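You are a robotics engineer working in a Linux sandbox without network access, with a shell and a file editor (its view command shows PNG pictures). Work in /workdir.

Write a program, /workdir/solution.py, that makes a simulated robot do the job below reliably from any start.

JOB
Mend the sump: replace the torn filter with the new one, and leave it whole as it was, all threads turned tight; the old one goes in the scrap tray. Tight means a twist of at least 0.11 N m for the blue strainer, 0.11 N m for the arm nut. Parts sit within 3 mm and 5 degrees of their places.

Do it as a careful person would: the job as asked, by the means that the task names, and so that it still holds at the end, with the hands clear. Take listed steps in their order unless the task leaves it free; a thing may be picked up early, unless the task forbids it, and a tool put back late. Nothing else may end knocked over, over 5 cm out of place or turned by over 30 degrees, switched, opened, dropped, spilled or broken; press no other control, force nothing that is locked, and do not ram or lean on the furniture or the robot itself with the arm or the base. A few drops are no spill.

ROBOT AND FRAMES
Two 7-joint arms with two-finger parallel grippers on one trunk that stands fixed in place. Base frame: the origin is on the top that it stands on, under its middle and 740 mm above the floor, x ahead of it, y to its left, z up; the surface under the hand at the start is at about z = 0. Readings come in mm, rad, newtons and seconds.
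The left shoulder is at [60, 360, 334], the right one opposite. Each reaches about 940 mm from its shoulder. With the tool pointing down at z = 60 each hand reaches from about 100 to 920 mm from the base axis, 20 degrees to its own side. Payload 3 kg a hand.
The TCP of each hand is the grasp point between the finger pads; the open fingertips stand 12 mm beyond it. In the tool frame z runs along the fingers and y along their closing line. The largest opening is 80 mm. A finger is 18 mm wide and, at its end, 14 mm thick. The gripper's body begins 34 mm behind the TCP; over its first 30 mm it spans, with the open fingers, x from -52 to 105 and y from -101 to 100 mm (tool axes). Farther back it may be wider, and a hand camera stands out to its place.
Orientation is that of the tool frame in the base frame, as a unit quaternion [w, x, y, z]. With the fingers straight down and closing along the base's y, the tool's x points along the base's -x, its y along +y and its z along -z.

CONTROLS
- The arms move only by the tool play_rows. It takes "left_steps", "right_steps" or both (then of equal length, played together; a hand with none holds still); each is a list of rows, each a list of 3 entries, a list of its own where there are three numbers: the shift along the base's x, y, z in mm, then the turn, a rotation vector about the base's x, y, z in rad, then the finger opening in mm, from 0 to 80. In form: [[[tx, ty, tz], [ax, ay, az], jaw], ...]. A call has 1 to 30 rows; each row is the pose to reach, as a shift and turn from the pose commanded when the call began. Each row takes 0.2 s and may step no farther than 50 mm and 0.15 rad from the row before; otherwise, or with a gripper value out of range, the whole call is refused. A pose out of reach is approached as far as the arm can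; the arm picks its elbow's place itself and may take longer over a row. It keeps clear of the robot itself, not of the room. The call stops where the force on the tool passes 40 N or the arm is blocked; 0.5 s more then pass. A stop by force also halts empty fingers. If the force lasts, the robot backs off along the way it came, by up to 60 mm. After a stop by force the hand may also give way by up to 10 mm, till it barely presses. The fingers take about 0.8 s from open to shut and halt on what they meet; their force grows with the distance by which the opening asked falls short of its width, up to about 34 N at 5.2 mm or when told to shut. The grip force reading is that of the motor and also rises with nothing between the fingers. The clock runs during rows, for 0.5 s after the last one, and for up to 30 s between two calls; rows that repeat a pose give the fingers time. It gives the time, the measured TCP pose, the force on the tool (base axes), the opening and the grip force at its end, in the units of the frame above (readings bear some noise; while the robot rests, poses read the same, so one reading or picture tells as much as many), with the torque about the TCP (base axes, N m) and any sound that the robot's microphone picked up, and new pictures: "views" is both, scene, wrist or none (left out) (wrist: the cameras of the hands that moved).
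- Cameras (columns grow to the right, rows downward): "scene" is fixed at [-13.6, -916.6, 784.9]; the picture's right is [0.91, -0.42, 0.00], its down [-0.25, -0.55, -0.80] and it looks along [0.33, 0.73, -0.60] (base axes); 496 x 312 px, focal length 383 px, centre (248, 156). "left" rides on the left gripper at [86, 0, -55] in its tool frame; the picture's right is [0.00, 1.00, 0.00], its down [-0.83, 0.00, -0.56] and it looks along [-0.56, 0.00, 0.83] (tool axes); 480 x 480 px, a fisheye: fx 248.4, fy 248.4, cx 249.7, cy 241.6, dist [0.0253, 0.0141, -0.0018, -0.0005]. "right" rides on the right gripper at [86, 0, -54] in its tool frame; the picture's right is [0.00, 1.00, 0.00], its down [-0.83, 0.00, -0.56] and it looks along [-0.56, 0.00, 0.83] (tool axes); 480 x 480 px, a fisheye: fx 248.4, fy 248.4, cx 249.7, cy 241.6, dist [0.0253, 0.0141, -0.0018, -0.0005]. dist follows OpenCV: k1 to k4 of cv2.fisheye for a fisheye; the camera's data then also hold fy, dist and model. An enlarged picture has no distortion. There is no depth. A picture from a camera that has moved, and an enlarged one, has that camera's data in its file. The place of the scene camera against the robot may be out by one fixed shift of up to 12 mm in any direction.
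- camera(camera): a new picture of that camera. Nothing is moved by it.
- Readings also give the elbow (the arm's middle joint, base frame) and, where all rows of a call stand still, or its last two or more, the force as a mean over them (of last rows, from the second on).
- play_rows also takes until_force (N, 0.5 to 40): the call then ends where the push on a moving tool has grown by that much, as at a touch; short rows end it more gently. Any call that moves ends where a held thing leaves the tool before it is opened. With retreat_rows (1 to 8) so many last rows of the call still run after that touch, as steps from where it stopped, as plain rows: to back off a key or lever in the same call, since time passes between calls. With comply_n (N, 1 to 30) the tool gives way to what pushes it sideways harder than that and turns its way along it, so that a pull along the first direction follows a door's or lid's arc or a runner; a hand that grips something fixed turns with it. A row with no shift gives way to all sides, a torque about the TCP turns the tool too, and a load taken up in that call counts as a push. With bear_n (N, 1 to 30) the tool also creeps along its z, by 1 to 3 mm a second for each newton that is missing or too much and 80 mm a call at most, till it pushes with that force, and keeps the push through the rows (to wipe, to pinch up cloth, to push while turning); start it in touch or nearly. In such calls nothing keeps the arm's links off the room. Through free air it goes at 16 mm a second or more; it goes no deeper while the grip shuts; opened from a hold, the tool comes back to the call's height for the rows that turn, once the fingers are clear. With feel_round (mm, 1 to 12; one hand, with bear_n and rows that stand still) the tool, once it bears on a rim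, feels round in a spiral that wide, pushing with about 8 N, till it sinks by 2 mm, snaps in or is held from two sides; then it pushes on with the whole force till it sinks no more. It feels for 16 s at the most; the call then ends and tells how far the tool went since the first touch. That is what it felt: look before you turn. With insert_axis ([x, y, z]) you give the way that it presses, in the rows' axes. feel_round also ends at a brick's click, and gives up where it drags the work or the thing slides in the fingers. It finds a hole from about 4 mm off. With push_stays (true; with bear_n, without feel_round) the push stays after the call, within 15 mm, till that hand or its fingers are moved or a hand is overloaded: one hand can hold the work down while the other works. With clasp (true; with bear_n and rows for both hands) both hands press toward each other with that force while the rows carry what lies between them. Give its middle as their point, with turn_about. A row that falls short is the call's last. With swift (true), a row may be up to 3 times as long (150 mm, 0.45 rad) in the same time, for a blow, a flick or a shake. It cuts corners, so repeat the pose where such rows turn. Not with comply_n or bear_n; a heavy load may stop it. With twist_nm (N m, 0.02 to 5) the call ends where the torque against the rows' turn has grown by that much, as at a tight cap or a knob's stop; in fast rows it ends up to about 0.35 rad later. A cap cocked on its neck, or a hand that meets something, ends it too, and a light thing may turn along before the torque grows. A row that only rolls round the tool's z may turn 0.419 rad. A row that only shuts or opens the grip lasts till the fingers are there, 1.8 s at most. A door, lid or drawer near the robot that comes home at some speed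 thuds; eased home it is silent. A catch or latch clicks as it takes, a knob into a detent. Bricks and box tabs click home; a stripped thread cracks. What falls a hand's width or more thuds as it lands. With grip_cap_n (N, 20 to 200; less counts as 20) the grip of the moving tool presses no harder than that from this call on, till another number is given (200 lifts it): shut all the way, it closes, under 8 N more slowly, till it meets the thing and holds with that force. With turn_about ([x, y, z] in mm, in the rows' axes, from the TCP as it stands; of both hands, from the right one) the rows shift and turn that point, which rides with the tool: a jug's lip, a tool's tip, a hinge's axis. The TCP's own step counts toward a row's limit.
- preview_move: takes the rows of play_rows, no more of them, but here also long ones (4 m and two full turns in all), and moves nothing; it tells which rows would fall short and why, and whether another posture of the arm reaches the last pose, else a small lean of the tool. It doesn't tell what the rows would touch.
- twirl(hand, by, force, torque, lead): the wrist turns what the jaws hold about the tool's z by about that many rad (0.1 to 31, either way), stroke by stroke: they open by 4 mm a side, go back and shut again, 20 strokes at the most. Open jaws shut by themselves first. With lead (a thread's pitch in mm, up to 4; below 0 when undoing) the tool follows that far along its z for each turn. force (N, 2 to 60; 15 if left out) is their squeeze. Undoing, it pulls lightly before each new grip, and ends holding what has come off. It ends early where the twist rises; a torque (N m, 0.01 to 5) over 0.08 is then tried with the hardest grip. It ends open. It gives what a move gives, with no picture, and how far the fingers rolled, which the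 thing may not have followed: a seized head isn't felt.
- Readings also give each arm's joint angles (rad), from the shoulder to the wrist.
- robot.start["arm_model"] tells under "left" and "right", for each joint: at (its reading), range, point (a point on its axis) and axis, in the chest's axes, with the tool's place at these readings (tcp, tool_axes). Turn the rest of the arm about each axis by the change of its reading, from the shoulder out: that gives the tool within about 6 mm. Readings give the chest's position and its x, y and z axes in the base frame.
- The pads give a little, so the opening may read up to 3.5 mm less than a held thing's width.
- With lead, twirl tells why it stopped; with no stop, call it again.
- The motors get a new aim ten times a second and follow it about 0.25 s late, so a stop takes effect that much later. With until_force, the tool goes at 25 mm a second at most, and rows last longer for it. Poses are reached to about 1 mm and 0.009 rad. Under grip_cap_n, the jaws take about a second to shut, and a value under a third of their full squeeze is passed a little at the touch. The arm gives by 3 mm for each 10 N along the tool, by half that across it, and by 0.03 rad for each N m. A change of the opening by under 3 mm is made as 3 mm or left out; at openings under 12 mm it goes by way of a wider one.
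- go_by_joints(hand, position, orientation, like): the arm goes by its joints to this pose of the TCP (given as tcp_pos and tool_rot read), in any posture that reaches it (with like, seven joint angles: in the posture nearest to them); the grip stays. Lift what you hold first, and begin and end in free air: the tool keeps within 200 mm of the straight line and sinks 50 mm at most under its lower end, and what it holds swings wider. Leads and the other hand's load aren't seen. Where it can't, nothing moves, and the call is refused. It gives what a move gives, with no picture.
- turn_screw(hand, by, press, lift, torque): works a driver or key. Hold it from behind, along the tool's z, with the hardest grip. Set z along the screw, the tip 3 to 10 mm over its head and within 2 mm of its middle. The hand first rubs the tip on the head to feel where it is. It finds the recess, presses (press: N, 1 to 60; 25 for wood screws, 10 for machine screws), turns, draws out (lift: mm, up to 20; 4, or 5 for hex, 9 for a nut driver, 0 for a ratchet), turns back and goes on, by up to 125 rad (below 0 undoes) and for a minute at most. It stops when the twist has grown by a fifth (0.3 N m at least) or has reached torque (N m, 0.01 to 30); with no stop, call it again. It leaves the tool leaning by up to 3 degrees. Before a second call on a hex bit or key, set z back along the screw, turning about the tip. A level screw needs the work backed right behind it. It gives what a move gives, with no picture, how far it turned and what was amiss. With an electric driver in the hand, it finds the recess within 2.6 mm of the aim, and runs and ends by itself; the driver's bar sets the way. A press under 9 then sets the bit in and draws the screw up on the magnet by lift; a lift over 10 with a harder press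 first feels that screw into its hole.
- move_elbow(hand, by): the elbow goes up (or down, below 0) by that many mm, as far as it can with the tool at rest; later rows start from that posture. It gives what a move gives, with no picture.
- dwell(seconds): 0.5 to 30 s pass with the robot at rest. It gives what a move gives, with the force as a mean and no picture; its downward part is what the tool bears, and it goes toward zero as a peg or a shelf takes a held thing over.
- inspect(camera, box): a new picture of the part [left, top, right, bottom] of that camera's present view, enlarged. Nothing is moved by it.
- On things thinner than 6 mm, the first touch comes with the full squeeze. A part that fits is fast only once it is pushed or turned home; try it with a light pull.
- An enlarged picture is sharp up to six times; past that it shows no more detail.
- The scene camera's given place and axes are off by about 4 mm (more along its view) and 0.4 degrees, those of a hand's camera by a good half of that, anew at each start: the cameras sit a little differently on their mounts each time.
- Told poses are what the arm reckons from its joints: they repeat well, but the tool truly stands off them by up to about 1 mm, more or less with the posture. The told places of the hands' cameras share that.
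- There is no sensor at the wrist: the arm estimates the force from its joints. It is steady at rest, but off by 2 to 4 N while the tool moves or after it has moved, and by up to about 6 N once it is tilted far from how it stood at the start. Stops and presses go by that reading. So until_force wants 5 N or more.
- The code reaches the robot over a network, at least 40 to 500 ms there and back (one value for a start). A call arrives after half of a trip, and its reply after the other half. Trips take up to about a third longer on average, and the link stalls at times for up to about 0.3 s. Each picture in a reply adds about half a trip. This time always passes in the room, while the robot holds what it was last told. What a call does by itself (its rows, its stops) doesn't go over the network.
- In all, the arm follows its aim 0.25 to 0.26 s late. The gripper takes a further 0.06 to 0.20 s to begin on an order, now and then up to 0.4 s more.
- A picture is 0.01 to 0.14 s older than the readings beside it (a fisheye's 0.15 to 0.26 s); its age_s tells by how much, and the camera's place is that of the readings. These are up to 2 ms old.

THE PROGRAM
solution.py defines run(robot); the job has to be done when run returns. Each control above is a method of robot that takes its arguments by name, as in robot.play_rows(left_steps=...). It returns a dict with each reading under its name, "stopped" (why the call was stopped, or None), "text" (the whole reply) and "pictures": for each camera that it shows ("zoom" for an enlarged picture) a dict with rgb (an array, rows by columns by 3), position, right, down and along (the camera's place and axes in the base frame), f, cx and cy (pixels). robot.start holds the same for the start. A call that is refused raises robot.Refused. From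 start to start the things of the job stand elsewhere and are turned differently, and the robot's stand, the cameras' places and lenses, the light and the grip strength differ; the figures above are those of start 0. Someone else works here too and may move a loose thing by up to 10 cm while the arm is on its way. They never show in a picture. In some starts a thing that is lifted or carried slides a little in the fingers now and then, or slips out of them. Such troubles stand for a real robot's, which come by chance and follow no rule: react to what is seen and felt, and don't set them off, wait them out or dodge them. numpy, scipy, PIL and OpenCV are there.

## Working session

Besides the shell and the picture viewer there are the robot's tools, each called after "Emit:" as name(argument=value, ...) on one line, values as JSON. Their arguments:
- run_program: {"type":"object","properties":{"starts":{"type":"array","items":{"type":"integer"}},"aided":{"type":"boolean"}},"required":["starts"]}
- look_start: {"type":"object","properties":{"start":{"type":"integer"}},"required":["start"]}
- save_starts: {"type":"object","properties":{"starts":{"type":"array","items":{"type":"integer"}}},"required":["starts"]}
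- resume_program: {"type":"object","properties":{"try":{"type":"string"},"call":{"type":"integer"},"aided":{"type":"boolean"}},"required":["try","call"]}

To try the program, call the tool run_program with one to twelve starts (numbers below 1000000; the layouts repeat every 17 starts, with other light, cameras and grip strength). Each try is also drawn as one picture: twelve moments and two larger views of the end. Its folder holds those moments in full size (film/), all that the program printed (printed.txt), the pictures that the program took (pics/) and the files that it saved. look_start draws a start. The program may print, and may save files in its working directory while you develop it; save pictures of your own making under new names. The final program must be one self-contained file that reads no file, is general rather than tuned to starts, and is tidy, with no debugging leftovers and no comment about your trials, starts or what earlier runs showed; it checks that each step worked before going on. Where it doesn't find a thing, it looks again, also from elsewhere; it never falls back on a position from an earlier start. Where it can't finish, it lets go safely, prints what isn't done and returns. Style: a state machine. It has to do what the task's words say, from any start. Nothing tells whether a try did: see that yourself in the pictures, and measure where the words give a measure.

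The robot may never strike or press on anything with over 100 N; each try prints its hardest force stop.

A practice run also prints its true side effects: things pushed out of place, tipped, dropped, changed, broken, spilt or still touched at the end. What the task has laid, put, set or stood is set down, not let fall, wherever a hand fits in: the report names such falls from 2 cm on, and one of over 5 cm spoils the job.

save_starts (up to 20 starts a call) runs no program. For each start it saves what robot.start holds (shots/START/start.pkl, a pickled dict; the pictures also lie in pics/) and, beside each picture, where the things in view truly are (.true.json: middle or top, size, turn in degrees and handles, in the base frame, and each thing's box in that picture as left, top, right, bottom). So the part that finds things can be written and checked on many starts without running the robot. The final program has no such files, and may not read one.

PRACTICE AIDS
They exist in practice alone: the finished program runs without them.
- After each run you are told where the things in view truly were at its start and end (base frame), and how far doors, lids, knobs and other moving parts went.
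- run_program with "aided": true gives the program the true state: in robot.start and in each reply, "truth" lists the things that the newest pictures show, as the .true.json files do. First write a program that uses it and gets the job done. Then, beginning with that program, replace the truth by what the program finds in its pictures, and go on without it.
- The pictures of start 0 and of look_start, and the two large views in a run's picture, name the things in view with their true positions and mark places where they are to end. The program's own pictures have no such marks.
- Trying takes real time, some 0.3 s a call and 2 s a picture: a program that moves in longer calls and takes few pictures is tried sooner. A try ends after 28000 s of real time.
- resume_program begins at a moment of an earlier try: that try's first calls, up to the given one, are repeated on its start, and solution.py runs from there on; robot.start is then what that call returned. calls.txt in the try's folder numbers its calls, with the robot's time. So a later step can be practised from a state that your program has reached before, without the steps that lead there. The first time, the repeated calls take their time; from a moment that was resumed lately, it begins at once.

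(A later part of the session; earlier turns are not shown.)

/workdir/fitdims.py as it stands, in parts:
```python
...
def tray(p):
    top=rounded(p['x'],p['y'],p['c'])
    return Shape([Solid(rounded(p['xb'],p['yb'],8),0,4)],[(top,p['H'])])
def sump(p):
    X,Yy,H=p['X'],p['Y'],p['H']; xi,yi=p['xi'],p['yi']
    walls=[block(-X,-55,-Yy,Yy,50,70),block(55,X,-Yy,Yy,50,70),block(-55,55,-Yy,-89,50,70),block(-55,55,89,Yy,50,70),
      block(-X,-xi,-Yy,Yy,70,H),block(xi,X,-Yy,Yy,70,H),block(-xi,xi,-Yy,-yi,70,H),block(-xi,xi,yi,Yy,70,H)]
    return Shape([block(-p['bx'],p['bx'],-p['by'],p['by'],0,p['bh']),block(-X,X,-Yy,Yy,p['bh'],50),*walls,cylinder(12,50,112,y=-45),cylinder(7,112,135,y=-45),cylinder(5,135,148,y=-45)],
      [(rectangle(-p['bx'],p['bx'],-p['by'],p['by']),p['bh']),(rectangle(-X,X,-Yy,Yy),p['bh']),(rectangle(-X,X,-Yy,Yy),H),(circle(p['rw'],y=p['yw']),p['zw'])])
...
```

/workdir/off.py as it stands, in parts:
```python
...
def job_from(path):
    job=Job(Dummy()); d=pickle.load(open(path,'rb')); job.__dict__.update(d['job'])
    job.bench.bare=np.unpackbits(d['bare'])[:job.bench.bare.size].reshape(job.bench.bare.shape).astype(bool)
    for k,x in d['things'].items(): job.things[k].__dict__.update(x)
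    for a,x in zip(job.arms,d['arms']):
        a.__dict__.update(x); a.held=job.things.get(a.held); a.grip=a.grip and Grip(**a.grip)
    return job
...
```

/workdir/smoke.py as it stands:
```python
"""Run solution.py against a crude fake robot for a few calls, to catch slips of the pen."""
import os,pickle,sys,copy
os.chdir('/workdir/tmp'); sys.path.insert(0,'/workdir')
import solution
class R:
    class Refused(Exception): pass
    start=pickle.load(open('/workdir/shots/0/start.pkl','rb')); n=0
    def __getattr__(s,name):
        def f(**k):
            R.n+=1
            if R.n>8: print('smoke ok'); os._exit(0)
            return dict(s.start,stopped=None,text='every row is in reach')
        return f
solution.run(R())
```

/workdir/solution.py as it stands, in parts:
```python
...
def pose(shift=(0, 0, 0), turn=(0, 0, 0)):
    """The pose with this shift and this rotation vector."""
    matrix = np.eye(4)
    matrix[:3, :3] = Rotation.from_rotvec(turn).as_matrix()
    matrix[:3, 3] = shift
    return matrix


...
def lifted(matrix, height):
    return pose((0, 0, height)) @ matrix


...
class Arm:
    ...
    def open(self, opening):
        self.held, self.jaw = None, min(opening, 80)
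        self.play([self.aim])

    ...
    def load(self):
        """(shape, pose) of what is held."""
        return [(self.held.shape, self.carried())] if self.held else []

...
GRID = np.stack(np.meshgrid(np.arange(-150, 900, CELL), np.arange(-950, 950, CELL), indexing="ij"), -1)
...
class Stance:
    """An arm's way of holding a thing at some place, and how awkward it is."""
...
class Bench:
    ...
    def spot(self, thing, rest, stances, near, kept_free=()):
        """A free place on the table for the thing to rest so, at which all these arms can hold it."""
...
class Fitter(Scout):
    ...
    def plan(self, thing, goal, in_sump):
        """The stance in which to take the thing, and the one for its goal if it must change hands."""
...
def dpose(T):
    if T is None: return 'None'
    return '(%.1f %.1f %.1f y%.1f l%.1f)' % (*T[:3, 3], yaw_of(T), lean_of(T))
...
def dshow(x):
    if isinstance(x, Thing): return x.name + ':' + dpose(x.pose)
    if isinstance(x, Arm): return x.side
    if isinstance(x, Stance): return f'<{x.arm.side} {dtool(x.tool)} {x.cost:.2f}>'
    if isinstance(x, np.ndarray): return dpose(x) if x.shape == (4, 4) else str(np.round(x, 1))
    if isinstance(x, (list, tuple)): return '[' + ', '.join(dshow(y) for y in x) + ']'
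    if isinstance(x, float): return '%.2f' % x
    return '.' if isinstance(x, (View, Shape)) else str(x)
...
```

```bash
cd /workdir && cat off.py; cat > cmp_plan.py <<'EOF'
"""print plan + spot for each saved state, with the solution given on the command line"""
import sys,glob,importlib.util,pickle,numpy as np,builtins
spec=importlib.util.spec_from_file_location('solution',sys.argv[1]); S=importlib.util.module_from_spec(spec); sys.modules['solution']=S; spec.loader.exec_module(S)
from off import *
S.dlog=lambda *a:None
for r in sys.argv[2:]:
  for f in sorted(glob.glob(f'runs/{r}/state*.pkl')):
    d=pickle.load(open(f,'rb'))
    if d['state'] not in ('TAKE_OFF','SCRAP','PUT_IN','SET_RIGHT'): continue
    j=job_from(f); th=j.things[d['thing']]; j.bench.wall=S.GRID[j.bench.bare.sum(1)>20,0,0].max()
    goal={'SCRAP':S.lifted(j.tray.pose,4),'PUT_IN':j.sump.pose@th.seat}.get(d['state'])
    try:
        take,give=j.plan(th,goal,d['state']=='PUT_IN'); out=S.dshow([take,give])
        if give or goal is None:
            sp=j.bench.spot(th,th.rests[0],[take,give] if give else [S.Stance(take.arm,take.grip)],take.tool[:3,3],() if give else j.kept_free); out+=' '+S.dpose(sp)
    except S.Trouble as e: out=str(e)
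    print(r,d['n'],d['state'],d['thing'],out,flush=True)
EOF
R="034_start60 034_start61 034_start62 034_start63 034_start64 034_start65 034_start66 034_start67 034_start68 034_start69 034_start70 034_start71 029_start55 029_start56 029_start57 029_start58 029_start59 036_start11"
(python3 cmp_plan.py /tmp/sol_old.py $R > /tmp/a.txt 2>&1 &  python3 cmp_plan.py solution.py $R > /tmp/b.txt 2>&1; wait); wc -l /tmp/a.txt /tmp/b.txt; diff /tmp/a.txt /tmp/b.txt | grep '^[<>]' | sed 's/\.0 / /g' | cut -c1-200
```

```text
"""Offline job: load a state file into a Job with a dummy robot."""
import pickle,glob,sys,time
for f in sorted(glob.glob('/workdir/src/[a-y]_*.py')): exec(compile(open(f).read(),f,'exec'))
class Dummy:
    Refused=KeyError
    start=pickle.load(open('/workdir/shots/0/start.pkl','rb'))
def job_from(path):
    job=Job(Dummy()); d=pickle.load(open(path,'rb')); job.__dict__.update(d['job'])
    job.bench.bare=np.unpackbits(d['bare'])[:job.bench.bare.size].reshape(job.bench.bare.shape).astype(bool)
    for k,x in d['things'].items(): job.things[k].__dict__.update(x)
    for a,x in zip(job.arms,d['arms']):
        a.__dict__.update(x); a.held=job.things.get(a.held); a.grip=a.grip and Grip(**a.grip)
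    return job
def plan_image(job,marks=()):
    h=job.bench.heights(); im=cv2.applyColorMap(np.clip(h*0.85,0,255).astype(np.uint8),cv2.COLORMAP_VIRIDIS)
    im[job.bench.columns]=(0,0,200)
    for pts in marks:
        r,c=cells(pts); im[r,c]=(255,255,255)
    return cv2.resize(im[::-1,::-1][:, 60:-40],None,fx=1.5,fy=1.5,interpolation=cv2.INTER_NEAREST)
  2682 /tmp/a.txt
  2682 /tmp/b.txt
  5364 total
< 034_start60 37 TAKE_OFF arm nut [Stance(arm=<off.Arm object at 0x7f39dcebda90>, grip=Grip(pose=array([[-1. , -0. , -0. , -0. ],
> 034_start60 37 TAKE_OFF arm nut [Stance(arm=<off.Arm object at 0x7fb6af2fa120>, grip=Grip(pose=array([[-1. , -0. , -0. , -0. ],
< 034_start60 144 TAKE_OFF spray arm [Stance(arm=<off.Arm object at 0x7f39dcccd950>, grip=Grip(pose=array([[-2.22044605e-16, -1.00000000e+00, -0.00000000e+00,
> 034_start60 144 TAKE_OFF spray arm [Stance(arm=<off.Arm object at 0x7fb6ae8b1bd0>, grip=Grip(pose=array([[-2.22044605e-16, -1.00000000e+00, -0.00000000e+00,
< 034_start60 207 TAKE_OFF spray arm [Stance(arm=<off.Arm object at 0x7f39dccc5cd0>, grip=Grip(pose=array([[-2.22044605e-16, -1.00000000e+00, -0.00000000e+00,
> 034_start60 207 TAKE_OFF spray arm [Stance(arm=<off.Arm object at 0x7fb6ae8a09d0>, grip=Grip(pose=array([[-2.22044605e-16, -1.00000000e+00, -0.00000000e+00,
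< 034_start60 271 TAKE_OFF spray arm [Stance(arm=<off.Arm object at 0x7f39dd673ac0>, grip=Grip(pose=array([[-2.22044605e-16, -1.00000000e+00, -0.00000000e+00,
> 034_start60 271 TAKE_OFF spray arm [Stance(arm=<off.Arm object at 0x7fb6af2539b0>, grip=Grip(pose=array([[-2.22044605e-16, -1.00000000e+00, -0.00000000e+00,
< 034_start60 292 TAKE_OFF blue strainer [Stance(arm=<off.Arm object at 0x7f39dd6bed50>, grip=Grip(pose=array([[-1., -0., -0., -0.],
> 034_start60 292 TAKE_OFF blue strainer [Stance(arm=<off.Arm object at 0x7fb6af2ab550>, grip=Grip(pose=array([[-1., -0., -0., -0.],
< 034_start60 336 TAKE_OFF steel screen [Stance(arm=<off.Arm object at 0x7f39dccac5f0>, grip=Grip(pose=array([[-2.22044605e-16, -1.00000000e+00, -0.00000000e+00,
> 034_start60 336 TAKE_OFF steel screen [Stance(arm=<off.Arm object at 0x7fb6aeb1ce60>, grip=Grip(pose=array([[-2.22044605e-16, -1.00000000e+00, -0.00000000e+00,
< 034_start60 357 SCRAP torn filter [Stance(arm=<off.Arm object at 0x7f39dceb3150>, grip=Grip(pose=array([[-1., -0., -0., -0.],
> 034_start60 357 SCRAP torn filter [Stance(arm=<off.Arm object at 0x7fb6aea7b150>, grip=Grip(pose=array([[-1., -0., -0., -0.],
<          1.00000000e+00]]), cost=0.004918183473779123), Stance(arm=<off.Arm object at 0x7f39ee56edd0>, grip=Grip(pose=array([[-1., -0., -0., -0.],
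>          1.00000000e+00]]), cost=0.004918183473779123), Stance(arm=<off.Arm object at 0x7fb6c016e970>, grip=Grip(pose=array([[-1., -0., -0., -0.],
< 034_start60 407 PUT_IN filter [Stance(arm=<off.Arm object at 0x7f39dceb26d0>, grip=Grip(pose=array([[ -0.81915204,  -0.        ,   0.57357644, -28.67882182],
> 034_start60 407 PUT_IN filter [Stance(arm=<off.Arm object at 0x7fb6aea7a6d0>, grip=Grip(pose=array([[ -0.81915204,  -0.        ,   0.57357644, -28.67882182],
<          1.00000000e+00]]), cost=0.36999999994316923), Stance(arm=<off.Arm object at 0x7f39dceb2a50>, grip=Grip(pose=array([[-1., -0., -0., -0.],
>          1.00000000e+00]]), cost=0.36999999994316923), Stance(arm=<off.Arm object at 0x7fb6aea7aa50>, grip=Grip(pose=array([[-1., -0., -0., -0.],
< 034_start60 455 PUT_IN steel screen [Stance(arm=<off.Arm object at 0x7f39ee56edd0>, grip=Grip(pose=array([[-2.22044605e-16, -1.00000000e+00, -0.00000000e+00,
> 034_start60 455 PUT_IN steel screen [Stance(arm=<off.Arm object at 0x7fb6c016e970>, grip=Grip(pose=array([[-2.22044605e-16, -1.00000000e+00, -0.00000000e+00,
< 034_start60 497 PUT_IN blue strainer [Stance(arm=<off.Arm object at 0x7f39dceb26d0>, grip=Grip(pose=array([[-1., -0., -0., -0.],
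> 034_start60 497 PUT_IN blue strainer [Stance(arm=<off.Arm object at 0x7fb6aea7a6d0>, grip=Grip(pose=array([[-1., -0., -0., -0.],
< 034_start60 547 PUT_IN spray arm [Stance(arm=<off.Arm object at 0x7f39ee56edd0>, grip=Grip(pose=array([[-2.22044605e-16, -1.00000000e+00, -0.00000000e+00,
> 034_start60 547 PUT_IN spray arm [Stance(arm=<off.Arm object at 0x7fb6c016e970>, grip=Grip(pose=array([[-2.22044605e-16, -1.00000000e+00, -0.00000000e+00,
< 034_start60 573 PUT_IN arm nut [Stance(arm=<off.Arm object at 0x7f39dceb26d0>, grip=Grip(pose=array([[-1. , -0. , -0. , -0. ],
> 034_start60 573 PUT_IN arm nut [Stance(arm=<off.Arm object at 0x7fb6aea7a6d0>, grip=Grip(pose=array([[-1. , -0. , -0. , -0. ],
< 034_start61 37 TAKE_OFF arm nut [Stance(arm=<off.Arm object at 0x7f39dceb27b0>, grip=Grip(pose=array([[-1. , -0. , -0. , -0. ],
> 034_start61 37 TAKE_OFF arm nut [Stance(arm=<off.Arm object at 0x7fb6aea7a7b0>, grip=Grip(pose=array([[-1. , -0. , -0. , -0. ],
< 034_start61 141 TAKE_OFF spray arm [Stance(arm=<off.Arm object at 0x7f39dceb3690>, grip=Grip(pose=array([[-2.22044605e-16, -1.00000000e+00, -0.00000000e+00,
> 034_start61 141 TAKE_OFF spray arm [Stance(arm=<off.Arm object at 0x7fb6aea7b690>, grip=Grip(pose=array([[-2.22044605e-16, -1.00000000e+00, -0.00000000e+00,
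< 034_start61 162 TAKE_OFF blue strainer [Stance(arm=<off.Arm object at 0x7f39dceb27b0>, grip=Grip(pose=array([[-1., -0., -0., -0.],
> 034_start61 162 TAKE_OFF blue strainer [Stance(arm=<off.Arm object at 0x7fb6aea7a7b0>, grip=Grip(pose=array([[-1., -0., -0., -0.],
< 034_start61 206 TAKE_OFF steel screen [Stance(arm=<off.Arm object at 0x7f39dceb3690>, grip=Grip(pose=array([[-2.22044605e-16, -1.00000000e+00, -0.00000000e+00,
> 034_start61 206 TAKE_OFF steel screen [Stance(arm=<off.Arm object at 0x7fb6aea7b690>, grip=Grip(pose=array([[-2.22044605e-16, -1.00000000e+00, -0.00000000e+00,
< 034_start61 227 SCRAP torn filter [Stance(arm=<off.Arm object at 0x7f39dceb27b0>, grip=Grip(pose=array([[-1., -0., -0., -0.],
> 034_start61 227 SCRAP torn filter [Stance(arm=<off.Arm object at 0x7fb6aea7a7b0>, grip=Grip(pose=array([[-1., -0., -0., -0.],
< 034_start61 253 PUT_IN filter [Stance(arm=<off.Arm object at 0x7f39dceb3690>, grip=Grip(pose=array([[-1., -0., -0., -0.],
> 034_start61 253 PUT_IN filter [Stance(arm=<off.Arm object at 0x7fb6aea7b690>, grip=Grip(pose=array([[-1., -0., -0., -0.],
<          1.00000000e+00]]), cost=1.3161780998416361e-11), Stance(arm=<off.Arm object at 0x7f39dceb26d0>, grip=Grip(pose=array([[-1., -0., -0., -0.],
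>          1.00000000e+00]]), cost=1.3161780998416361e-11), Stance(arm=<off.Arm object at 0x7fb6aea7a6d0>, grip=Grip(pose=array([[-1., -0., -0., -0.],
< 034_start61 307 PUT_IN steel screen [Stance(arm=<off.Arm object at 0x7f39ee56edd0>, grip=Grip(pose=array([[-2.22044605e-16, -1.00000000e+00, -0.00000000e+00,
> 034_start61 307 PUT_IN steel screen [Stance(arm=<off.Arm object at 0x7fb6c016e970>, grip=Grip(pose=array([[-2.22044605e-16, -1.00000000e+00, -0.00000000e+00,
< 034_start61 333 PUT_IN blue strainer [Stance(arm=<off.Arm object at 0x7f39dceb3690>, grip=Grip(pose=array([[-1., -0., -0., -0.],
> 034_start61 333 PUT_IN blue strainer [Stance(arm=<off.Arm object at 0x7fb6aea7b690>, grip=Grip(pose=array([[-1., -0., -0., -0.],
< 034_start61 378 PUT_IN spray arm [Stance(arm=<off.Arm object at 0x7f39ee56edd0>, grip=Grip(pose=array([[-2.22044605e-16, -1.00000000e+00, -0.00000000e+00,
> 034_start61 378 PUT_IN spray arm [Stance(arm=<off.Arm object at 0x7fb6c016e970>, grip=Grip(pose=array([[-2.22044605e-16, -1.00000000e+00, -0.00000000e+00,
< 034_start61 404 PUT_IN arm nut [Stance(arm=<off.Arm object at 0x7f39dceb26d0>, grip=Grip(pose=array([[-0.93969262, -0.        , -0.34202014,  5.98535251],
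> 034_start61 404 PUT_IN arm nut [Stance(arm=<off.Arm object at 0x7fb6aea7a6d0>, grip=Grip(pose=array([[-0.93969262, -0.        , -0.34202014,  5.98535251],
<          1.00000000e+00]]), cost=0.34749999967989154), Stance(arm=<off.Arm object at 0x7f39dceb26d0>, grip=Grip(pose=array([[-1. , -0. , -0. , -0. ],
>          1.00000000e+00]]), cost=0.34749999967989154), Stance(arm=<off.Arm object at 0x7fb6aea7a6d0>, grip=Grip(pose=array([[-1. , -0. , -0. , -0. ],
< 034_start62 37 TAKE_OFF arm nut [Stance(arm=<off.Arm object at 0x7f39dceb27b0>, grip=Grip(pose=array([[-1. , -0. , -0. , -0. ],
> 034_start62 37 TAKE_OFF arm nut [Stance(arm=<off.Arm object at 0x7fb6aea7a7b0>, grip=Grip(pose=array([[-1. , -0. , -0. , -0. ],
< 034_start62 140 TAKE_OFF spray arm [Stance(arm=<off.Arm object at 0x7f39dceb26d0>, grip=Grip(pose=array([[-2.22044605e-16, -1.00000000e+00, -0.00000000e+00,
> 034_start62 140 TAKE_OFF spray arm [Stance(arm=<off.Arm object at 0x7fb6aea7a6d0>, grip=Grip(pose=array([[-2.22044605e-16, -1.00000000e+00, -0.00000000e+00,
< 034_start62 161 TAKE_OFF blue strainer [Stance(arm=<off.Arm object at 0x7f39dceb27b0>, grip=Grip(pose=array([[-1., -0., -0., -0.],
> 034_start62 161 TAKE_OFF blue strainer [Stance(arm=<off.Arm object at 0x7fb6aea7a7b0>, grip=Grip(pose=array([[-1., -0., -0., -0.],
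< 034_start62 205 TAKE_OFF steel screen [Stance(arm=<off.Arm object at 0x7f39dceb26d0>, grip=Grip(pose=array([[-2.22044605e-16, -1.00000000e+00, -0.00000000e+00,
> 034_start62 205 TAKE_OFF steel screen [Stance(arm=<off.Arm object at 0x7fb6aea7a6d0>, grip=Grip(pose=array([[-2.22044605e-16, -1.00000000e+00, -0.00000000e+00,
< 034_start62 226 SCRAP torn filter [Stance(arm=<off.Arm object at 0x7f39dceb27b0>, grip=Grip(pose=array([[-1., -0., -0., -0.],
> 034_start62 226 SCRAP torn filter [Stance(arm=<off.Arm object at 0x7fb6aea7a7b0>, grip=Grip(pose=array([[-1., -0., -0., -0.],
< 034_start62 250 PUT_IN filter [Stance(arm=<off.Arm object at 0x7f39dceb26d0>, grip=Grip(pose=array([[ -0.64278761,   0.        ,   0.76604444, -38.30222216],
> 034_start62 250 PUT_IN filter [Stance(arm=<off.Arm object at 0x7fb6aea7a6d0>, grip=Grip(pose=array([[ -0.64278761,   0.        ,   0.76604444, -38.30222216],
<          1.00000000e+00]]), cost=np.float64(0.6604205093843429)), Stance(arm=<off.Arm object at 0x7f39dceb3690>, grip=Grip(pose=array([[-1., -0., -0., -0.],
>          1.00000000e+00]]), cost=np.float64(0.6604205093843429)), Stance(arm=<off.Arm object at 0x7fb6aea7b690>, grip=Grip(pose=array([[-1., -0., -0., -0.],
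< 034_start62 296 PUT_IN steel screen [Stance(arm=<off.Arm object at 0x7f39ee56edd0>, grip=Grip(pose=array([[-2.22044605e-16, -1.00000000e+00, -0.00000000e+00,
> 034_start62 296 PUT_IN steel screen [Stance(arm=<off.Arm object at 0x7fb6c016e970>, grip=Grip(pose=array([[-2.22044605e-16, -1.00000000e+00, -0.00000000e+00,
< 034_start62 322 PUT_IN blue strainer [Stance(arm=<off.Arm object at 0x7f39dceb3690>, grip=Grip(pose=array([[-1., -0., -0., -0.],
> 034_start62 322 PUT_IN blue strainer [Stance(arm=<off.Arm object at 0x7fb6aea7b690>, grip=Grip(pose=array([[-1., -0., -0., -0.],
<          1.00000000e+00]]), cost=0.022499999997612947), Stance(arm=<off.Arm object at 0x7f39dceb26d0>, grip=Grip(pose=array([[-1., -0., -0., -0.],
>          1.00000000e+00]]), cost=0.022499999997612947), Stance(arm=<off.Arm object at 0x7fb6aea7a6d0>, grip=Grip(pose=array([[-1., -0., -0., -0.],
< 034_start62 372 PUT_IN spray arm [Stance(arm=<off.Arm object at 0x7f39ee56edd0>, grip=Grip(pose=array([[-2.22044605e-16, -1.00000000e+00, -0.00000000e+00,
> 034_start62 372 PUT_IN spray arm [Stance(arm=<off.Arm object at 0x7fb6c016e970>, grip=Grip(pose=array([[-2.22044605e-16, -1.00000000e+00, -0.00000000e+00,
< 034_start62 402 PUT_IN arm nut [Stance(arm=<off.Arm object at 0x7f39dceb26d0>, grip=Grip(pose=array([[-1. , -0. , -0. , -0. ],
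> 034_start62 402 PUT_IN arm nut [Stance(arm=<off.Arm object at 0x7fb6aea7a6d0>, grip=Grip(pose=array([[-1. , -0. , -0. , -0. ],
< 034_start63 37 TAKE_OFF arm nut [Stance(arm=<off.Arm object at 0x7f39dceb27b0>, grip=Grip(pose=array([[-1. , -0. , -0. , -0. ],
> 034_start63 37 TAKE_OFF arm nut [Stance(arm=<off.Arm object at 0x7fb6aea7a7b0>, grip=Grip(pose=array([[-1. , -0. , -0. , -0. ],
< 034_start63 140 TAKE_OFF spray arm [Stance(arm=<off.Arm object at 0x7f39dceb26d0>, grip=Grip(pose=array([[-2.22044605e-16, -1.00000000e+00, -0.00000000e+00,
> 034_start63 140 TAKE_OFF spray arm [Stance(arm=<off.Arm object at 0x7fb6aea7a6d0>, grip=Grip(pose=array([[-2.22044605e-16, -1.00000000e+00, -0.00000000e+00,
< 034_start63 161 TAKE_OFF blue strainer [Stance(arm=<off.Arm object at 0x7f39dceb27b0>, grip=Grip(pose=array([[-1., -0., -0., -0.],
> 034_start63 161 TAKE_OFF blue strainer [Stance(arm=<off.Arm object at 0x7fb6aea7a7b0>, grip=Grip(pose=array([[-1., -0., -0., -0.],
< 034_start63 199 TAKE_OFF steel screen [Stance(arm=<off.Arm object at 0x7f39dceb26d0>, grip=Grip(pose=array([[-2.22044605e-16, -1.00000000e+00, -0.00000000e+00,
> 034_start63 199 TAKE_OFF steel screen [Stance(arm=<off.Arm object at 0x7fb6aea7a6d0>, grip=Grip(pose=array([[-2.22044605e-16, -1.00000000e+00, -0.00000000e+00,
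< 034_start63 220 SCRAP torn filter [Stance(arm=<off.Arm object at 0x7f39dceb27b0>, grip=Grip(pose=array([[-1., -0., -0., -0.],
> 034_start63 220 SCRAP torn filter [Stance(arm=<off.Arm object at 0x7fb6aea7a7b0>, grip=Grip(pose=array([[-1., -0., -0., -0.],
<          1.00000000e+00]]), cost=0.005008072556476137), Stance(arm=<off.Arm object at 0x7f39dceb27b0>, grip=Grip(pose=array([[-0.81915204, -0.        , -0.57357644, 28.67882182],
>          1.00000000e+00]]), cost=0.005008072556476137), Stance(arm=<off.Arm object at 0x7fb6aea7a7b0>, grip=Grip(pose=array([[-0.81915204, -0.        , -0.57357644, 28.67882182],
< 034_start63 266 PUT_IN filter [Stance(arm=<off.Arm object at 0x7f39dceb26d0>, grip=Grip(pose=array([[ -0.81915204,  -0.        ,   0.57357644, -28.67882182],
> 034_start63 266 PUT_IN filter [Stance(arm=<off.Arm object at 0x7fb6aea7a6d0>, grip=Grip(pose=array([[ -0.81915204,  -0.        ,   0.57357644, -28.67882182],
<          1.00000000e+00]]), cost=0.4149999992793859), Stance(arm=<off.Arm object at 0x7f39dceb3690>, grip=Grip(pose=array([[-1., -0., -0., -0.],
>          1.00000000e+00]]), cost=0.4149999992793859), Stance(arm=<off.Arm object at 0x7fb6aea7b690>, grip=Grip(pose=array([[-1., -0., -0., -0.],
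< 034_start63 290 PUT_IN steel screen [Stance(arm=<off.Arm object at 0x7f39ee56edd0>, grip=Grip(pose=array([[-2.22044605e-16, -1.00000000e+00, -0.00000000e+00,
> 034_start63 290 PUT_IN steel screen [Stance(arm=<off.Arm object at 0x7fb6c016e970>, grip=Grip(pose=array([[-2.22044605e-16, -1.00000000e+00, -0.00000000e+00,
< 034_start63 316 PUT_IN blue strainer [Stance(arm=<off.Arm object at 0x7f39dceb26d0>, grip=Grip(pose=array([[-1., -0., -0., -0.],
< truncated lines 118-362 >
...t56 236 SCRAP torn filter [Stance(arm=<off.Arm object at 0x7fb6aea7a7b0>, grip=Grip(pose=array([[-1., -0., -0., -0.],
<          1.00000000e+00]]), cost=0.00495033093546715), Stance(arm=<off.Arm object at 0x7f39ee56edd0>, grip=Grip(pose=array([[ -0.81915204,  -0.        ,   0.57357644, -28.67882182],
>          1.00000000e+00]]), cost=0.00495033093546715), Stance(arm=<off.Arm object at 0x7fb6c016e970>, grip=Grip(pose=array([[ -0.81915204,  -0.        ,   0.57357644, -28.67882182],
< 029_start56 283 PUT_IN filter [Stance(arm=<off.Arm object at 0x7f39dceb26d0>, grip=Grip(pose=array([[-1., -0., -0., -0.],
> 029_start56 283 PUT_IN filter [Stance(arm=<off.Arm object at 0x7fb6aea7a6d0>, grip=Grip(pose=array([[-1., -0., -0., -0.],
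< 029_start56 311 PUT_IN steel screen [Stance(arm=<off.Arm object at 0x7f39ee56edd0>, grip=Grip(pose=array([[-2.22044605e-16, -1.00000000e+00, -0.00000000e+00,
> 029_start56 311 PUT_IN steel screen [Stance(arm=<off.Arm object at 0x7fb6c016e970>, grip=Grip(pose=array([[-2.22044605e-16, -1.00000000e+00, -0.00000000e+00,
< 029_start56 337 PUT_IN steel screen [Stance(arm=<off.Arm object at 0x7f39dceb26d0>, grip=Grip(pose=array([[-2.22044605e-16, -1.00000000e+00, -0.00000000e+00,
> 029_start56 337 PUT_IN steel screen [Stance(arm=<off.Arm object at 0x7fb6aea7a6d0>, grip=Grip(pose=array([[-2.22044605e-16, -1.00000000e+00, -0.00000000e+00,
< 029_start57 37 TAKE_OFF arm nut [Stance(arm=<off.Arm object at 0x7f39dceb27b0>, grip=Grip(pose=array([[-1. , -0. , -0. , -0. ],
> 029_start57 37 TAKE_OFF arm nut [Stance(arm=<off.Arm object at 0x7fb6aea7a7b0>, grip=Grip(pose=array([[-1. , -0. , -0. , -0. ],
< 029_start57 145 TAKE_OFF spray arm [Stance(arm=<off.Arm object at 0x7f39dceb26d0>, grip=Grip(pose=array([[-2.22044605e-16, -1.00000000e+00, -0.00000000e+00,
> 029_start57 145 TAKE_OFF spray arm [Stance(arm=<off.Arm object at 0x7fb6aea7a6d0>, grip=Grip(pose=array([[-2.22044605e-16, -1.00000000e+00, -0.00000000e+00,
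< 029_start57 162 TAKE_OFF blue strainer [Stance(arm=<off.Arm object at 0x7f39dceb27b0>, grip=Grip(pose=array([[-1., -0., -0., -0.],
> 029_start57 162 TAKE_OFF blue strainer [Stance(arm=<off.Arm object at 0x7fb6aea7a7b0>, grip=Grip(pose=array([[-1., -0., -0., -0.],
< 029_start57 199 TAKE_OFF steel screen [Stance(arm=<off.Arm object at 0x7f39dceb26d0>, grip=Grip(pose=array([[-2.22044605e-16, -1.00000000e+00, -0.00000000e+00,
> 029_start57 199 TAKE_OFF steel screen [Stance(arm=<off.Arm object at 0x7fb6aea7a6d0>, grip=Grip(pose=array([[-2.22044605e-16, -1.00000000e+00, -0.00000000e+00,
< 029_start57 220 SCRAP torn filter [Stance(arm=<off.Arm object at 0x7f39dceb27b0>, grip=Grip(pose=array([[-1., -0., -0., -0.],
> 029_start57 220 SCRAP torn filter [Stance(arm=<off.Arm object at 0x7fb6aea7a7b0>, grip=Grip(pose=array([[-1., -0., -0., -0.],
<          1.00000000e+00]]), cost=0.00493413760172885), Stance(arm=<off.Arm object at 0x7f39ee56edd0>, grip=Grip(pose=array([[-1., -0., -0., -0.],
>          1.00000000e+00]]), cost=0.00493413760172885), Stance(arm=<off.Arm object at 0x7fb6c016e970>, grip=Grip(pose=array([[-1., -0., -0., -0.],
< 029_start57 270 PUT_IN filter [Stance(arm=<off.Arm object at 0x7f39dceb3690>, grip=Grip(pose=array([[-1., -0., -0., -0.],
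> 029_start57 270 PUT_IN filter [Stance(arm=<off.Arm object at 0x7fb6aea7b690>, grip=Grip(pose=array([[-1., -0., -0., -0.],
< 029_start57 296 PUT_IN steel screen [Stance(arm=<off.Arm object at 0x7f39ee56edd0>, grip=Grip(pose=array([[-2.22044605e-16, -1.00000000e+00, -0.00000000e+00,
> 029_start57 296 PUT_IN steel screen [Stance(arm=<off.Arm object at 0x7fb6c016e970>, grip=Grip(pose=array([[-2.22044605e-16, -1.00000000e+00, -0.00000000e+00,
< 029_start57 326 PUT_IN blue strainer [Stance(arm=<off.Arm object at 0x7f39dceb3690>, grip=Grip(pose=array([[ -0.81915204,  -0.        ,   0.57357644, -26.95809251],
> 029_start57 326 PUT_IN blue strainer [Stance(arm=<off.Arm object at 0x7fb6aea7b690>, grip=Grip(pose=array([[ -0.81915204,  -0.        ,   0.57357644, -26.95809251],
<          1.00000000e+00]]), cost=0.407500000222043), Stance(arm=<off.Arm object at 0x7f39dceb26d0>, grip=Grip(pose=array([[-1., -0., -0., -0.],
>          1.00000000e+00]]), cost=0.407500000222043), Stance(arm=<off.Arm object at 0x7fb6aea7a6d0>, grip=Grip(pose=array([[-1., -0., -0., -0.],
< 029_start57 371 PUT_IN spray arm [Stance(arm=<off.Arm object at 0x7f39ee56edd0>, grip=Grip(pose=array([[-2.22044605e-16, -1.00000000e+00, -0.00000000e+00,
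> 029_start57 371 PUT_IN spray arm [Stance(arm=<off.Arm object at 0x7fb6c016e970>, grip=Grip(pose=array([[-2.22044605e-16, -1.00000000e+00, -0.00000000e+00,
< 029_start57 397 PUT_IN arm nut [Stance(arm=<off.Arm object at 0x7f39dceb3690>, grip=Grip(pose=array([[-1. , -0. , -0. , -0. ],
> 029_start57 397 PUT_IN arm nut [Stance(arm=<off.Arm object at 0x7fb6aea7b690>, grip=Grip(pose=array([[-1. , -0. , -0. , -0. ],
< 029_start58 37 TAKE_OFF arm nut [Stance(arm=<off.Arm object at 0x7f39dceb27b0>, grip=Grip(pose=array([[-1. , -0. , -0. , -0. ],
> 029_start58 37 TAKE_OFF arm nut [Stance(arm=<off.Arm object at 0x7fb6aea7a7b0>, grip=Grip(pose=array([[-1. , -0. , -0. , -0. ],
< 029_start58 140 TAKE_OFF spray arm [Stance(arm=<off.Arm object at 0x7f39dceb26d0>, grip=Grip(pose=array([[-2.22044605e-16,  1.00000000e+00,  0.00000000e+00,
> 029_start58 140 TAKE_OFF spray arm [Stance(arm=<off.Arm object at 0x7fb6aea7a6d0>, grip=Grip(pose=array([[-2.22044605e-16,  1.00000000e+00,  0.00000000e+00,
< 029_start58 157 TAKE_OFF blue strainer [Stance(arm=<off.Arm object at 0x7f39dceb27b0>, grip=Grip(pose=array([[-1., -0., -0., -0.],
> 029_start58 157 TAKE_OFF blue strainer [Stance(arm=<off.Arm object at 0x7fb6aea7a7b0>, grip=Grip(pose=array([[-1., -0., -0., -0.],
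< 029_start58 191 TAKE_OFF steel screen [Stance(arm=<off.Arm object at 0x7f39dceb26d0>, grip=Grip(pose=array([[-2.17192398e-16, -9.78147601e-01,  2.07911691e-01,
> 029_start58 191 TAKE_OFF steel screen [Stance(arm=<off.Arm object at 0x7fb6aea7a6d0>, grip=Grip(pose=array([[-2.17192398e-16, -9.78147601e-01,  2.07911691e-01,
< 029_start58 212 SCRAP torn filter [Stance(arm=<off.Arm object at 0x7f39dceb27b0>, grip=Grip(pose=array([[-1., -0., -0., -0.],
> 029_start58 212 SCRAP torn filter [Stance(arm=<off.Arm object at 0x7fb6aea7a7b0>, grip=Grip(pose=array([[-1., -0., -0., -0.],
<          1.00000000e+00]]), cost=0.006849404559727219), Stance(arm=<off.Arm object at 0x7f39ee56edd0>, grip=Grip(pose=array([[-1., -0., -0., -0.],
>          1.00000000e+00]]), cost=0.006849404559727219), Stance(arm=<off.Arm object at 0x7fb6c016e970>, grip=Grip(pose=array([[-1., -0., -0., -0.],
< 029_start58 263 PUT_IN filter [Stance(arm=<off.Arm object at 0x7f39dceb26d0>, grip=Grip(pose=array([[ -0.81915204,  -0.        ,   0.57357644, -28.67882182],
> 029_start58 263 PUT_IN filter [Stance(arm=<off.Arm object at 0x7fb6aea7a6d0>, grip=Grip(pose=array([[ -0.81915204,  -0.        ,   0.57357644, -28.67882182],
<          1.00000000e+00]]), cost=np.float64(0.3977908577318831)), Stance(arm=<off.Arm object at 0x7f39dceb3690>, grip=Grip(pose=array([[-1., -0., -0., -0.],
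>          1.00000000e+00]]), cost=np.float64(0.3977908577318831)), Stance(arm=<off.Arm object at 0x7fb6aea7b690>, grip=Grip(pose=array([[-1., -0., -0., -0.],
< 029_start59 37 TAKE_OFF arm nut [Stance(arm=<off.Arm object at 0x7f39dceb27b0>, grip=Grip(pose=array([[-1. , -0. , -0. , -0. ],
> 029_start59 37 TAKE_OFF arm nut [Stance(arm=<off.Arm object at 0x7fb6aea7a7b0>, grip=Grip(pose=array([[-1. , -0. , -0. , -0. ],
< 029_start59 140 TAKE_OFF spray arm [Stance(arm=<off.Arm object at 0x7f39dceb3690>, grip=Grip(pose=array([[-2.22044605e-16, -1.00000000e+00, -0.00000000e+00,
> 029_start59 140 TAKE_OFF spray arm [Stance(arm=<off.Arm object at 0x7fb6aea7b690>, grip=Grip(pose=array([[-2.22044605e-16, -1.00000000e+00, -0.00000000e+00,
< 029_start59 158 TAKE_OFF blue strainer [Stance(arm=<off.Arm object at 0x7f39dceb27b0>, grip=Grip(pose=array([[-1., -0., -0., -0.],
> 029_start59 158 TAKE_OFF blue strainer [Stance(arm=<off.Arm object at 0x7fb6aea7a7b0>, grip=Grip(pose=array([[-1., -0., -0., -0.],
< 029_start59 195 TAKE_OFF steel screen [Stance(arm=<off.Arm object at 0x7f39dceb3690>, grip=Grip(pose=array([[-2.22044605e-16, -1.00000000e+00, -0.00000000e+00,
> 029_start59 195 TAKE_OFF steel screen [Stance(arm=<off.Arm object at 0x7fb6aea7b690>, grip=Grip(pose=array([[-2.22044605e-16, -1.00000000e+00, -0.00000000e+00,
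< 029_start59 216 SCRAP torn filter [Stance(arm=<off.Arm object at 0x7f39dceb27b0>, grip=Grip(pose=array([[-1., -0., -0., -0.],
> 029_start59 216 SCRAP torn filter [Stance(arm=<off.Arm object at 0x7fb6aea7a7b0>, grip=Grip(pose=array([[-1., -0., -0., -0.],
<          1.00000000e+00]]), cost=0.004925101379466724), Stance(arm=<off.Arm object at 0x7f39ee56edd0>, grip=Grip(pose=array([[-1., -0., -0., -0.],
>          1.00000000e+00]]), cost=0.004925101379466724), Stance(arm=<off.Arm object at 0x7fb6c016e970>, grip=Grip(pose=array([[-1., -0., -0., -0.],
< 029_start59 266 PUT_IN filter [Stance(arm=<off.Arm object at 0x7f39dceb26d0>, grip=Grip(pose=array([[-1., -0., -0., -0.],
> 029_start59 266 PUT_IN filter [Stance(arm=<off.Arm object at 0x7fb6aea7a6d0>, grip=Grip(pose=array([[-1., -0., -0., -0.],
< 029_start59 292 PUT_IN steel screen [Stance(arm=<off.Arm object at 0x7f39ee56edd0>, grip=Grip(pose=array([[-2.22044605e-16, -1.00000000e+00, -0.00000000e+00,
> 029_start59 292 PUT_IN steel screen [Stance(arm=<off.Arm object at 0x7fb6c016e970>, grip=Grip(pose=array([[-2.22044605e-16, -1.00000000e+00, -0.00000000e+00,
< 029_start59 318 PUT_IN steel screen [Stance(arm=<off.Arm object at 0x7f39dceb26d0>, grip=Grip(pose=array([[-2.22044605e-16, -1.00000000e+00, -0.00000000e+00,
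> 029_start59 318 PUT_IN steel screen [Stance(arm=<off.Arm object at 0x7fb6aea7a6d0>, grip=Grip(pose=array([[-2.22044605e-16, -1.00000000e+00, -0.00000000e+00,
< 029_start59 348 PUT_IN blue strainer [Stance(arm=<off.Arm object at 0x7f39dceb27b0>, grip=Grip(pose=array([[-1., -0., -0., -0.],
> 029_start59 348 PUT_IN blue strainer [Stance(arm=<off.Arm object at 0x7fb6aea7a7b0>, grip=Grip(pose=array([[-1., -0., -0., -0.],
< 029_start59 393 PUT_IN spray arm [Stance(arm=<off.Arm object at 0x7f39dceb26d0>, grip=Grip(pose=array([[-2.22044605e-16, -1.00000000e+00, -0.00000000e+00,
> 029_start59 393 PUT_IN spray arm [Stance(arm=<off.Arm object at 0x7fb6aea7a6d0>, grip=Grip(pose=array([[-2.22044605e-16, -1.00000000e+00, -0.00000000e+00,
< 029_start59 419 PUT_IN arm nut [Stance(arm=<off.Arm object at 0x7f39ee56edd0>, grip=Grip(pose=array([[-1. , -0. , -0. , -0. ],
> 029_start59 419 PUT_IN arm nut [Stance(arm=<off.Arm object at 0x7fb6c016e970>, grip=Grip(pose=array([[-1. , -0. , -0. , -0. ],
< 036_start11 37 TAKE_OFF arm nut [Stance(arm=<off.Arm object at 0x7f39dceb3690>, grip=Grip(pose=array([[-1. , -0. , -0. , -0. ],
> 036_start11 37 TAKE_OFF arm nut [Stance(arm=<off.Arm object at 0x7fb6aea7b690>, grip=Grip(pose=array([[-1. , -0. , -0. , -0. ],
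< 036_start11 141 TAKE_OFF spray arm [Stance(arm=<off.Arm object at 0x7f39ee56edd0>, grip=Grip(pose=array([[-2.22044605e-16, -1.00000000e+00, -0.00000000e+00,
> 036_start11 141 TAKE_OFF spray arm [Stance(arm=<off.Arm object at 0x7fb6c016e970>, grip=Grip(pose=array([[-2.22044605e-16, -1.00000000e+00, -0.00000000e+00,
< 036_start11 162 TAKE_OFF blue strainer [Stance(arm=<off.Arm object at 0x7f39dceb26d0>, grip=Grip(pose=array([[-1., -0., -0., -0.],
> 036_start11 162 TAKE_OFF blue strainer [Stance(arm=<off.Arm object at 0x7fb6aea7a6d0>, grip=Grip(pose=array([[-1., -0., -0., -0.],
< 036_start11 199 TAKE_OFF steel screen [Stance(arm=<off.Arm object at 0x7f39ee56edd0>, grip=Grip(pose=array([[-2.22044605e-16, -1.00000000e+00, -0.00000000e+00,
> 036_start11 199 TAKE_OFF steel screen [Stance(arm=<off.Arm object at 0x7fb6c016e970>, grip=Grip(pose=array([[-2.22044605e-16, -1.00000000e+00, -0.00000000e+00,
< 036_start11 220 SCRAP torn filter [Stance(arm=<off.Arm object at 0x7f39dceb3690>, grip=Grip(pose=array([[-1., -0., -0., -0.],
> 036_start11 220 SCRAP torn filter [Stance(arm=<off.Arm object at 0x7fb6aea7b690>, grip=Grip(pose=array([[-1., -0., -0., -0.],
< 036_start11 244 PUT_IN filter [Stance(arm=<off.Arm object at 0x7f39ee56edd0>, grip=Grip(pose=array([[ -0.64278761,   0.        ,   0.76604444, -38.30222216],
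> 036_start11 244 PUT_IN filter [Stance(arm=<off.Arm object at 0x7fb6c016e970>, grip=Grip(pose=array([[ -0.64278761,   0.        ,   0.76604444, -38.30222216],
<          1.00000000e+00]]), cost=np.float64(0.6698801403462495)), Stance(arm=<off.Arm object at 0x7f39dceb27b0>, grip=Grip(pose=array([[-1., -0., -0., -0.],
>          1.00000000e+00]]), cost=np.float64(0.6698801403462495)), Stance(arm=<off.Arm object at 0x7fb6aea7a7b0>, grip=Grip(pose=array([[-1., -0., -0., -0.],
< 036_start11 269 PUT_IN filter [Stance(arm=<off.Arm object at 0x7f39dceb3690>, grip=Grip(pose=array([[ -0.64278761,   0.        ,   0.76604444, -38.30222216],
> 036_start11 269 PUT_IN filter [Stance(arm=<off.Arm object at 0x7fb6aea7b690>, grip=Grip(pose=array([[ -0.64278761,   0.        ,   0.76604444, -38.30222216],
<          1.00000000e+00]]), cost=np.float64(0.6697536638456271)), Stance(arm=<off.Arm object at 0x7f39dceb26d0>, grip=Grip(pose=array([[-1., -0., -0., -0.],
>          1.00000000e+00]]), cost=np.float64(0.6697536638456271)), Stance(arm=<off.Arm object at 0x7fb6aea7a6d0>, grip=Grip(pose=array([[-1., -0., -0., -0.],
< 036_start11 317 PUT_IN steel screen [Stance(arm=<off.Arm object at 0x7f39ee56edd0>, grip=Grip(pose=array([[-2.22044605e-16, -1.00000000e+00, -0.00000000e+00,
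> 036_start11 317 PUT_IN steel screen [Stance(arm=<off.Arm object at 0x7fb6c016e970>, grip=Grip(pose=array([[-2.22044605e-16, -1.00000000e+00, -0.00000000e+00,
< 036_start11 343 PUT_IN blue strainer [Stance(arm=<off.Arm object at 0x7f39dceb3690>, grip=Grip(pose=array([[ -0.93969262,  -0.        ,   0.34202014, -16.07494674],
> 036_start11 343 PUT_IN blue strainer [Stance(arm=<off.Arm object at 0x7fb6aea7b690>, grip=Grip(pose=array([[ -0.93969262,  -0.        ,   0.34202014, -16.07494674],
<          1.00000000e+00]]), cost=np.float64(0.40576866605537787)), Stance(arm=<off.Arm object at 0x7f39dceb3690>, grip=Grip(pose=array([[-1., -0., -0., -0.],
>          1.00000000e+00]]), cost=np.float64(0.40576866605537787)), Stance(arm=<off.Arm object at 0x7fb6aea7b690>, grip=Grip(pose=array([[-1., -0., -0., -0.],
< 036_start11 446 PUT_IN spray arm [Stance(arm=<off.Arm object at 0x7f39ee56edd0>, grip=Grip(pose=array([[-2.22044605e-16, -1.00000000e+00, -0.00000000e+00,
> 036_start11 446 PUT_IN spray arm [Stance(arm=<off.Arm object at 0x7fb6c016e970>, grip=Grip(pose=array([[-2.22044605e-16, -1.00000000e+00, -0.00000000e+00,
< 036_start11 472 PUT_IN arm nut [Stance(arm=<off.Arm object at 0x7f39dceb26d0>, grip=Grip(pose=array([[-1. , -0. , -0. , -0. ],
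> 036_start11 472 PUT_IN arm nut [Stance(arm=<off.Arm object at 0x7fb6aea7a6d0>, grip=Grip(pose=array([[-1. , -0. , -0. , -0. ],
```

```bash
cd /workdir && ./build.sh && python3 -u smoke.py | tail -5 && wc -l src/*.py && cat build.sh
```

```text
2074 solution.py
smoke ok
   217 src/a_geom.py
   206 src/b_parts.py
   315 src/c_vision.py
   259 src/d_arm.py
   191 src/e_bench.py
   266 src/f_scout.py
   328 src/g_fitter.py
   177 src/h_job.py
   112 src/z_dev.py
  2071 total
#!/bin/bash
# usage: build.sh final | build.sh [resume-state.pkl] [hook.py]
cd /workdir
if [ "$1" = final ]; then cat src/[a-y]_*.py > solution.py
else (cat src/[a-y]_*.py; echo; echo "RESUME = '${1:+/workdir/$1}'"; echo "HOOK = '${2:+/workdir/$2}'"; cat src/z_dev.py) > solution.py; fi
python3 -m py_compile solution.py && wc -l solution.py
```

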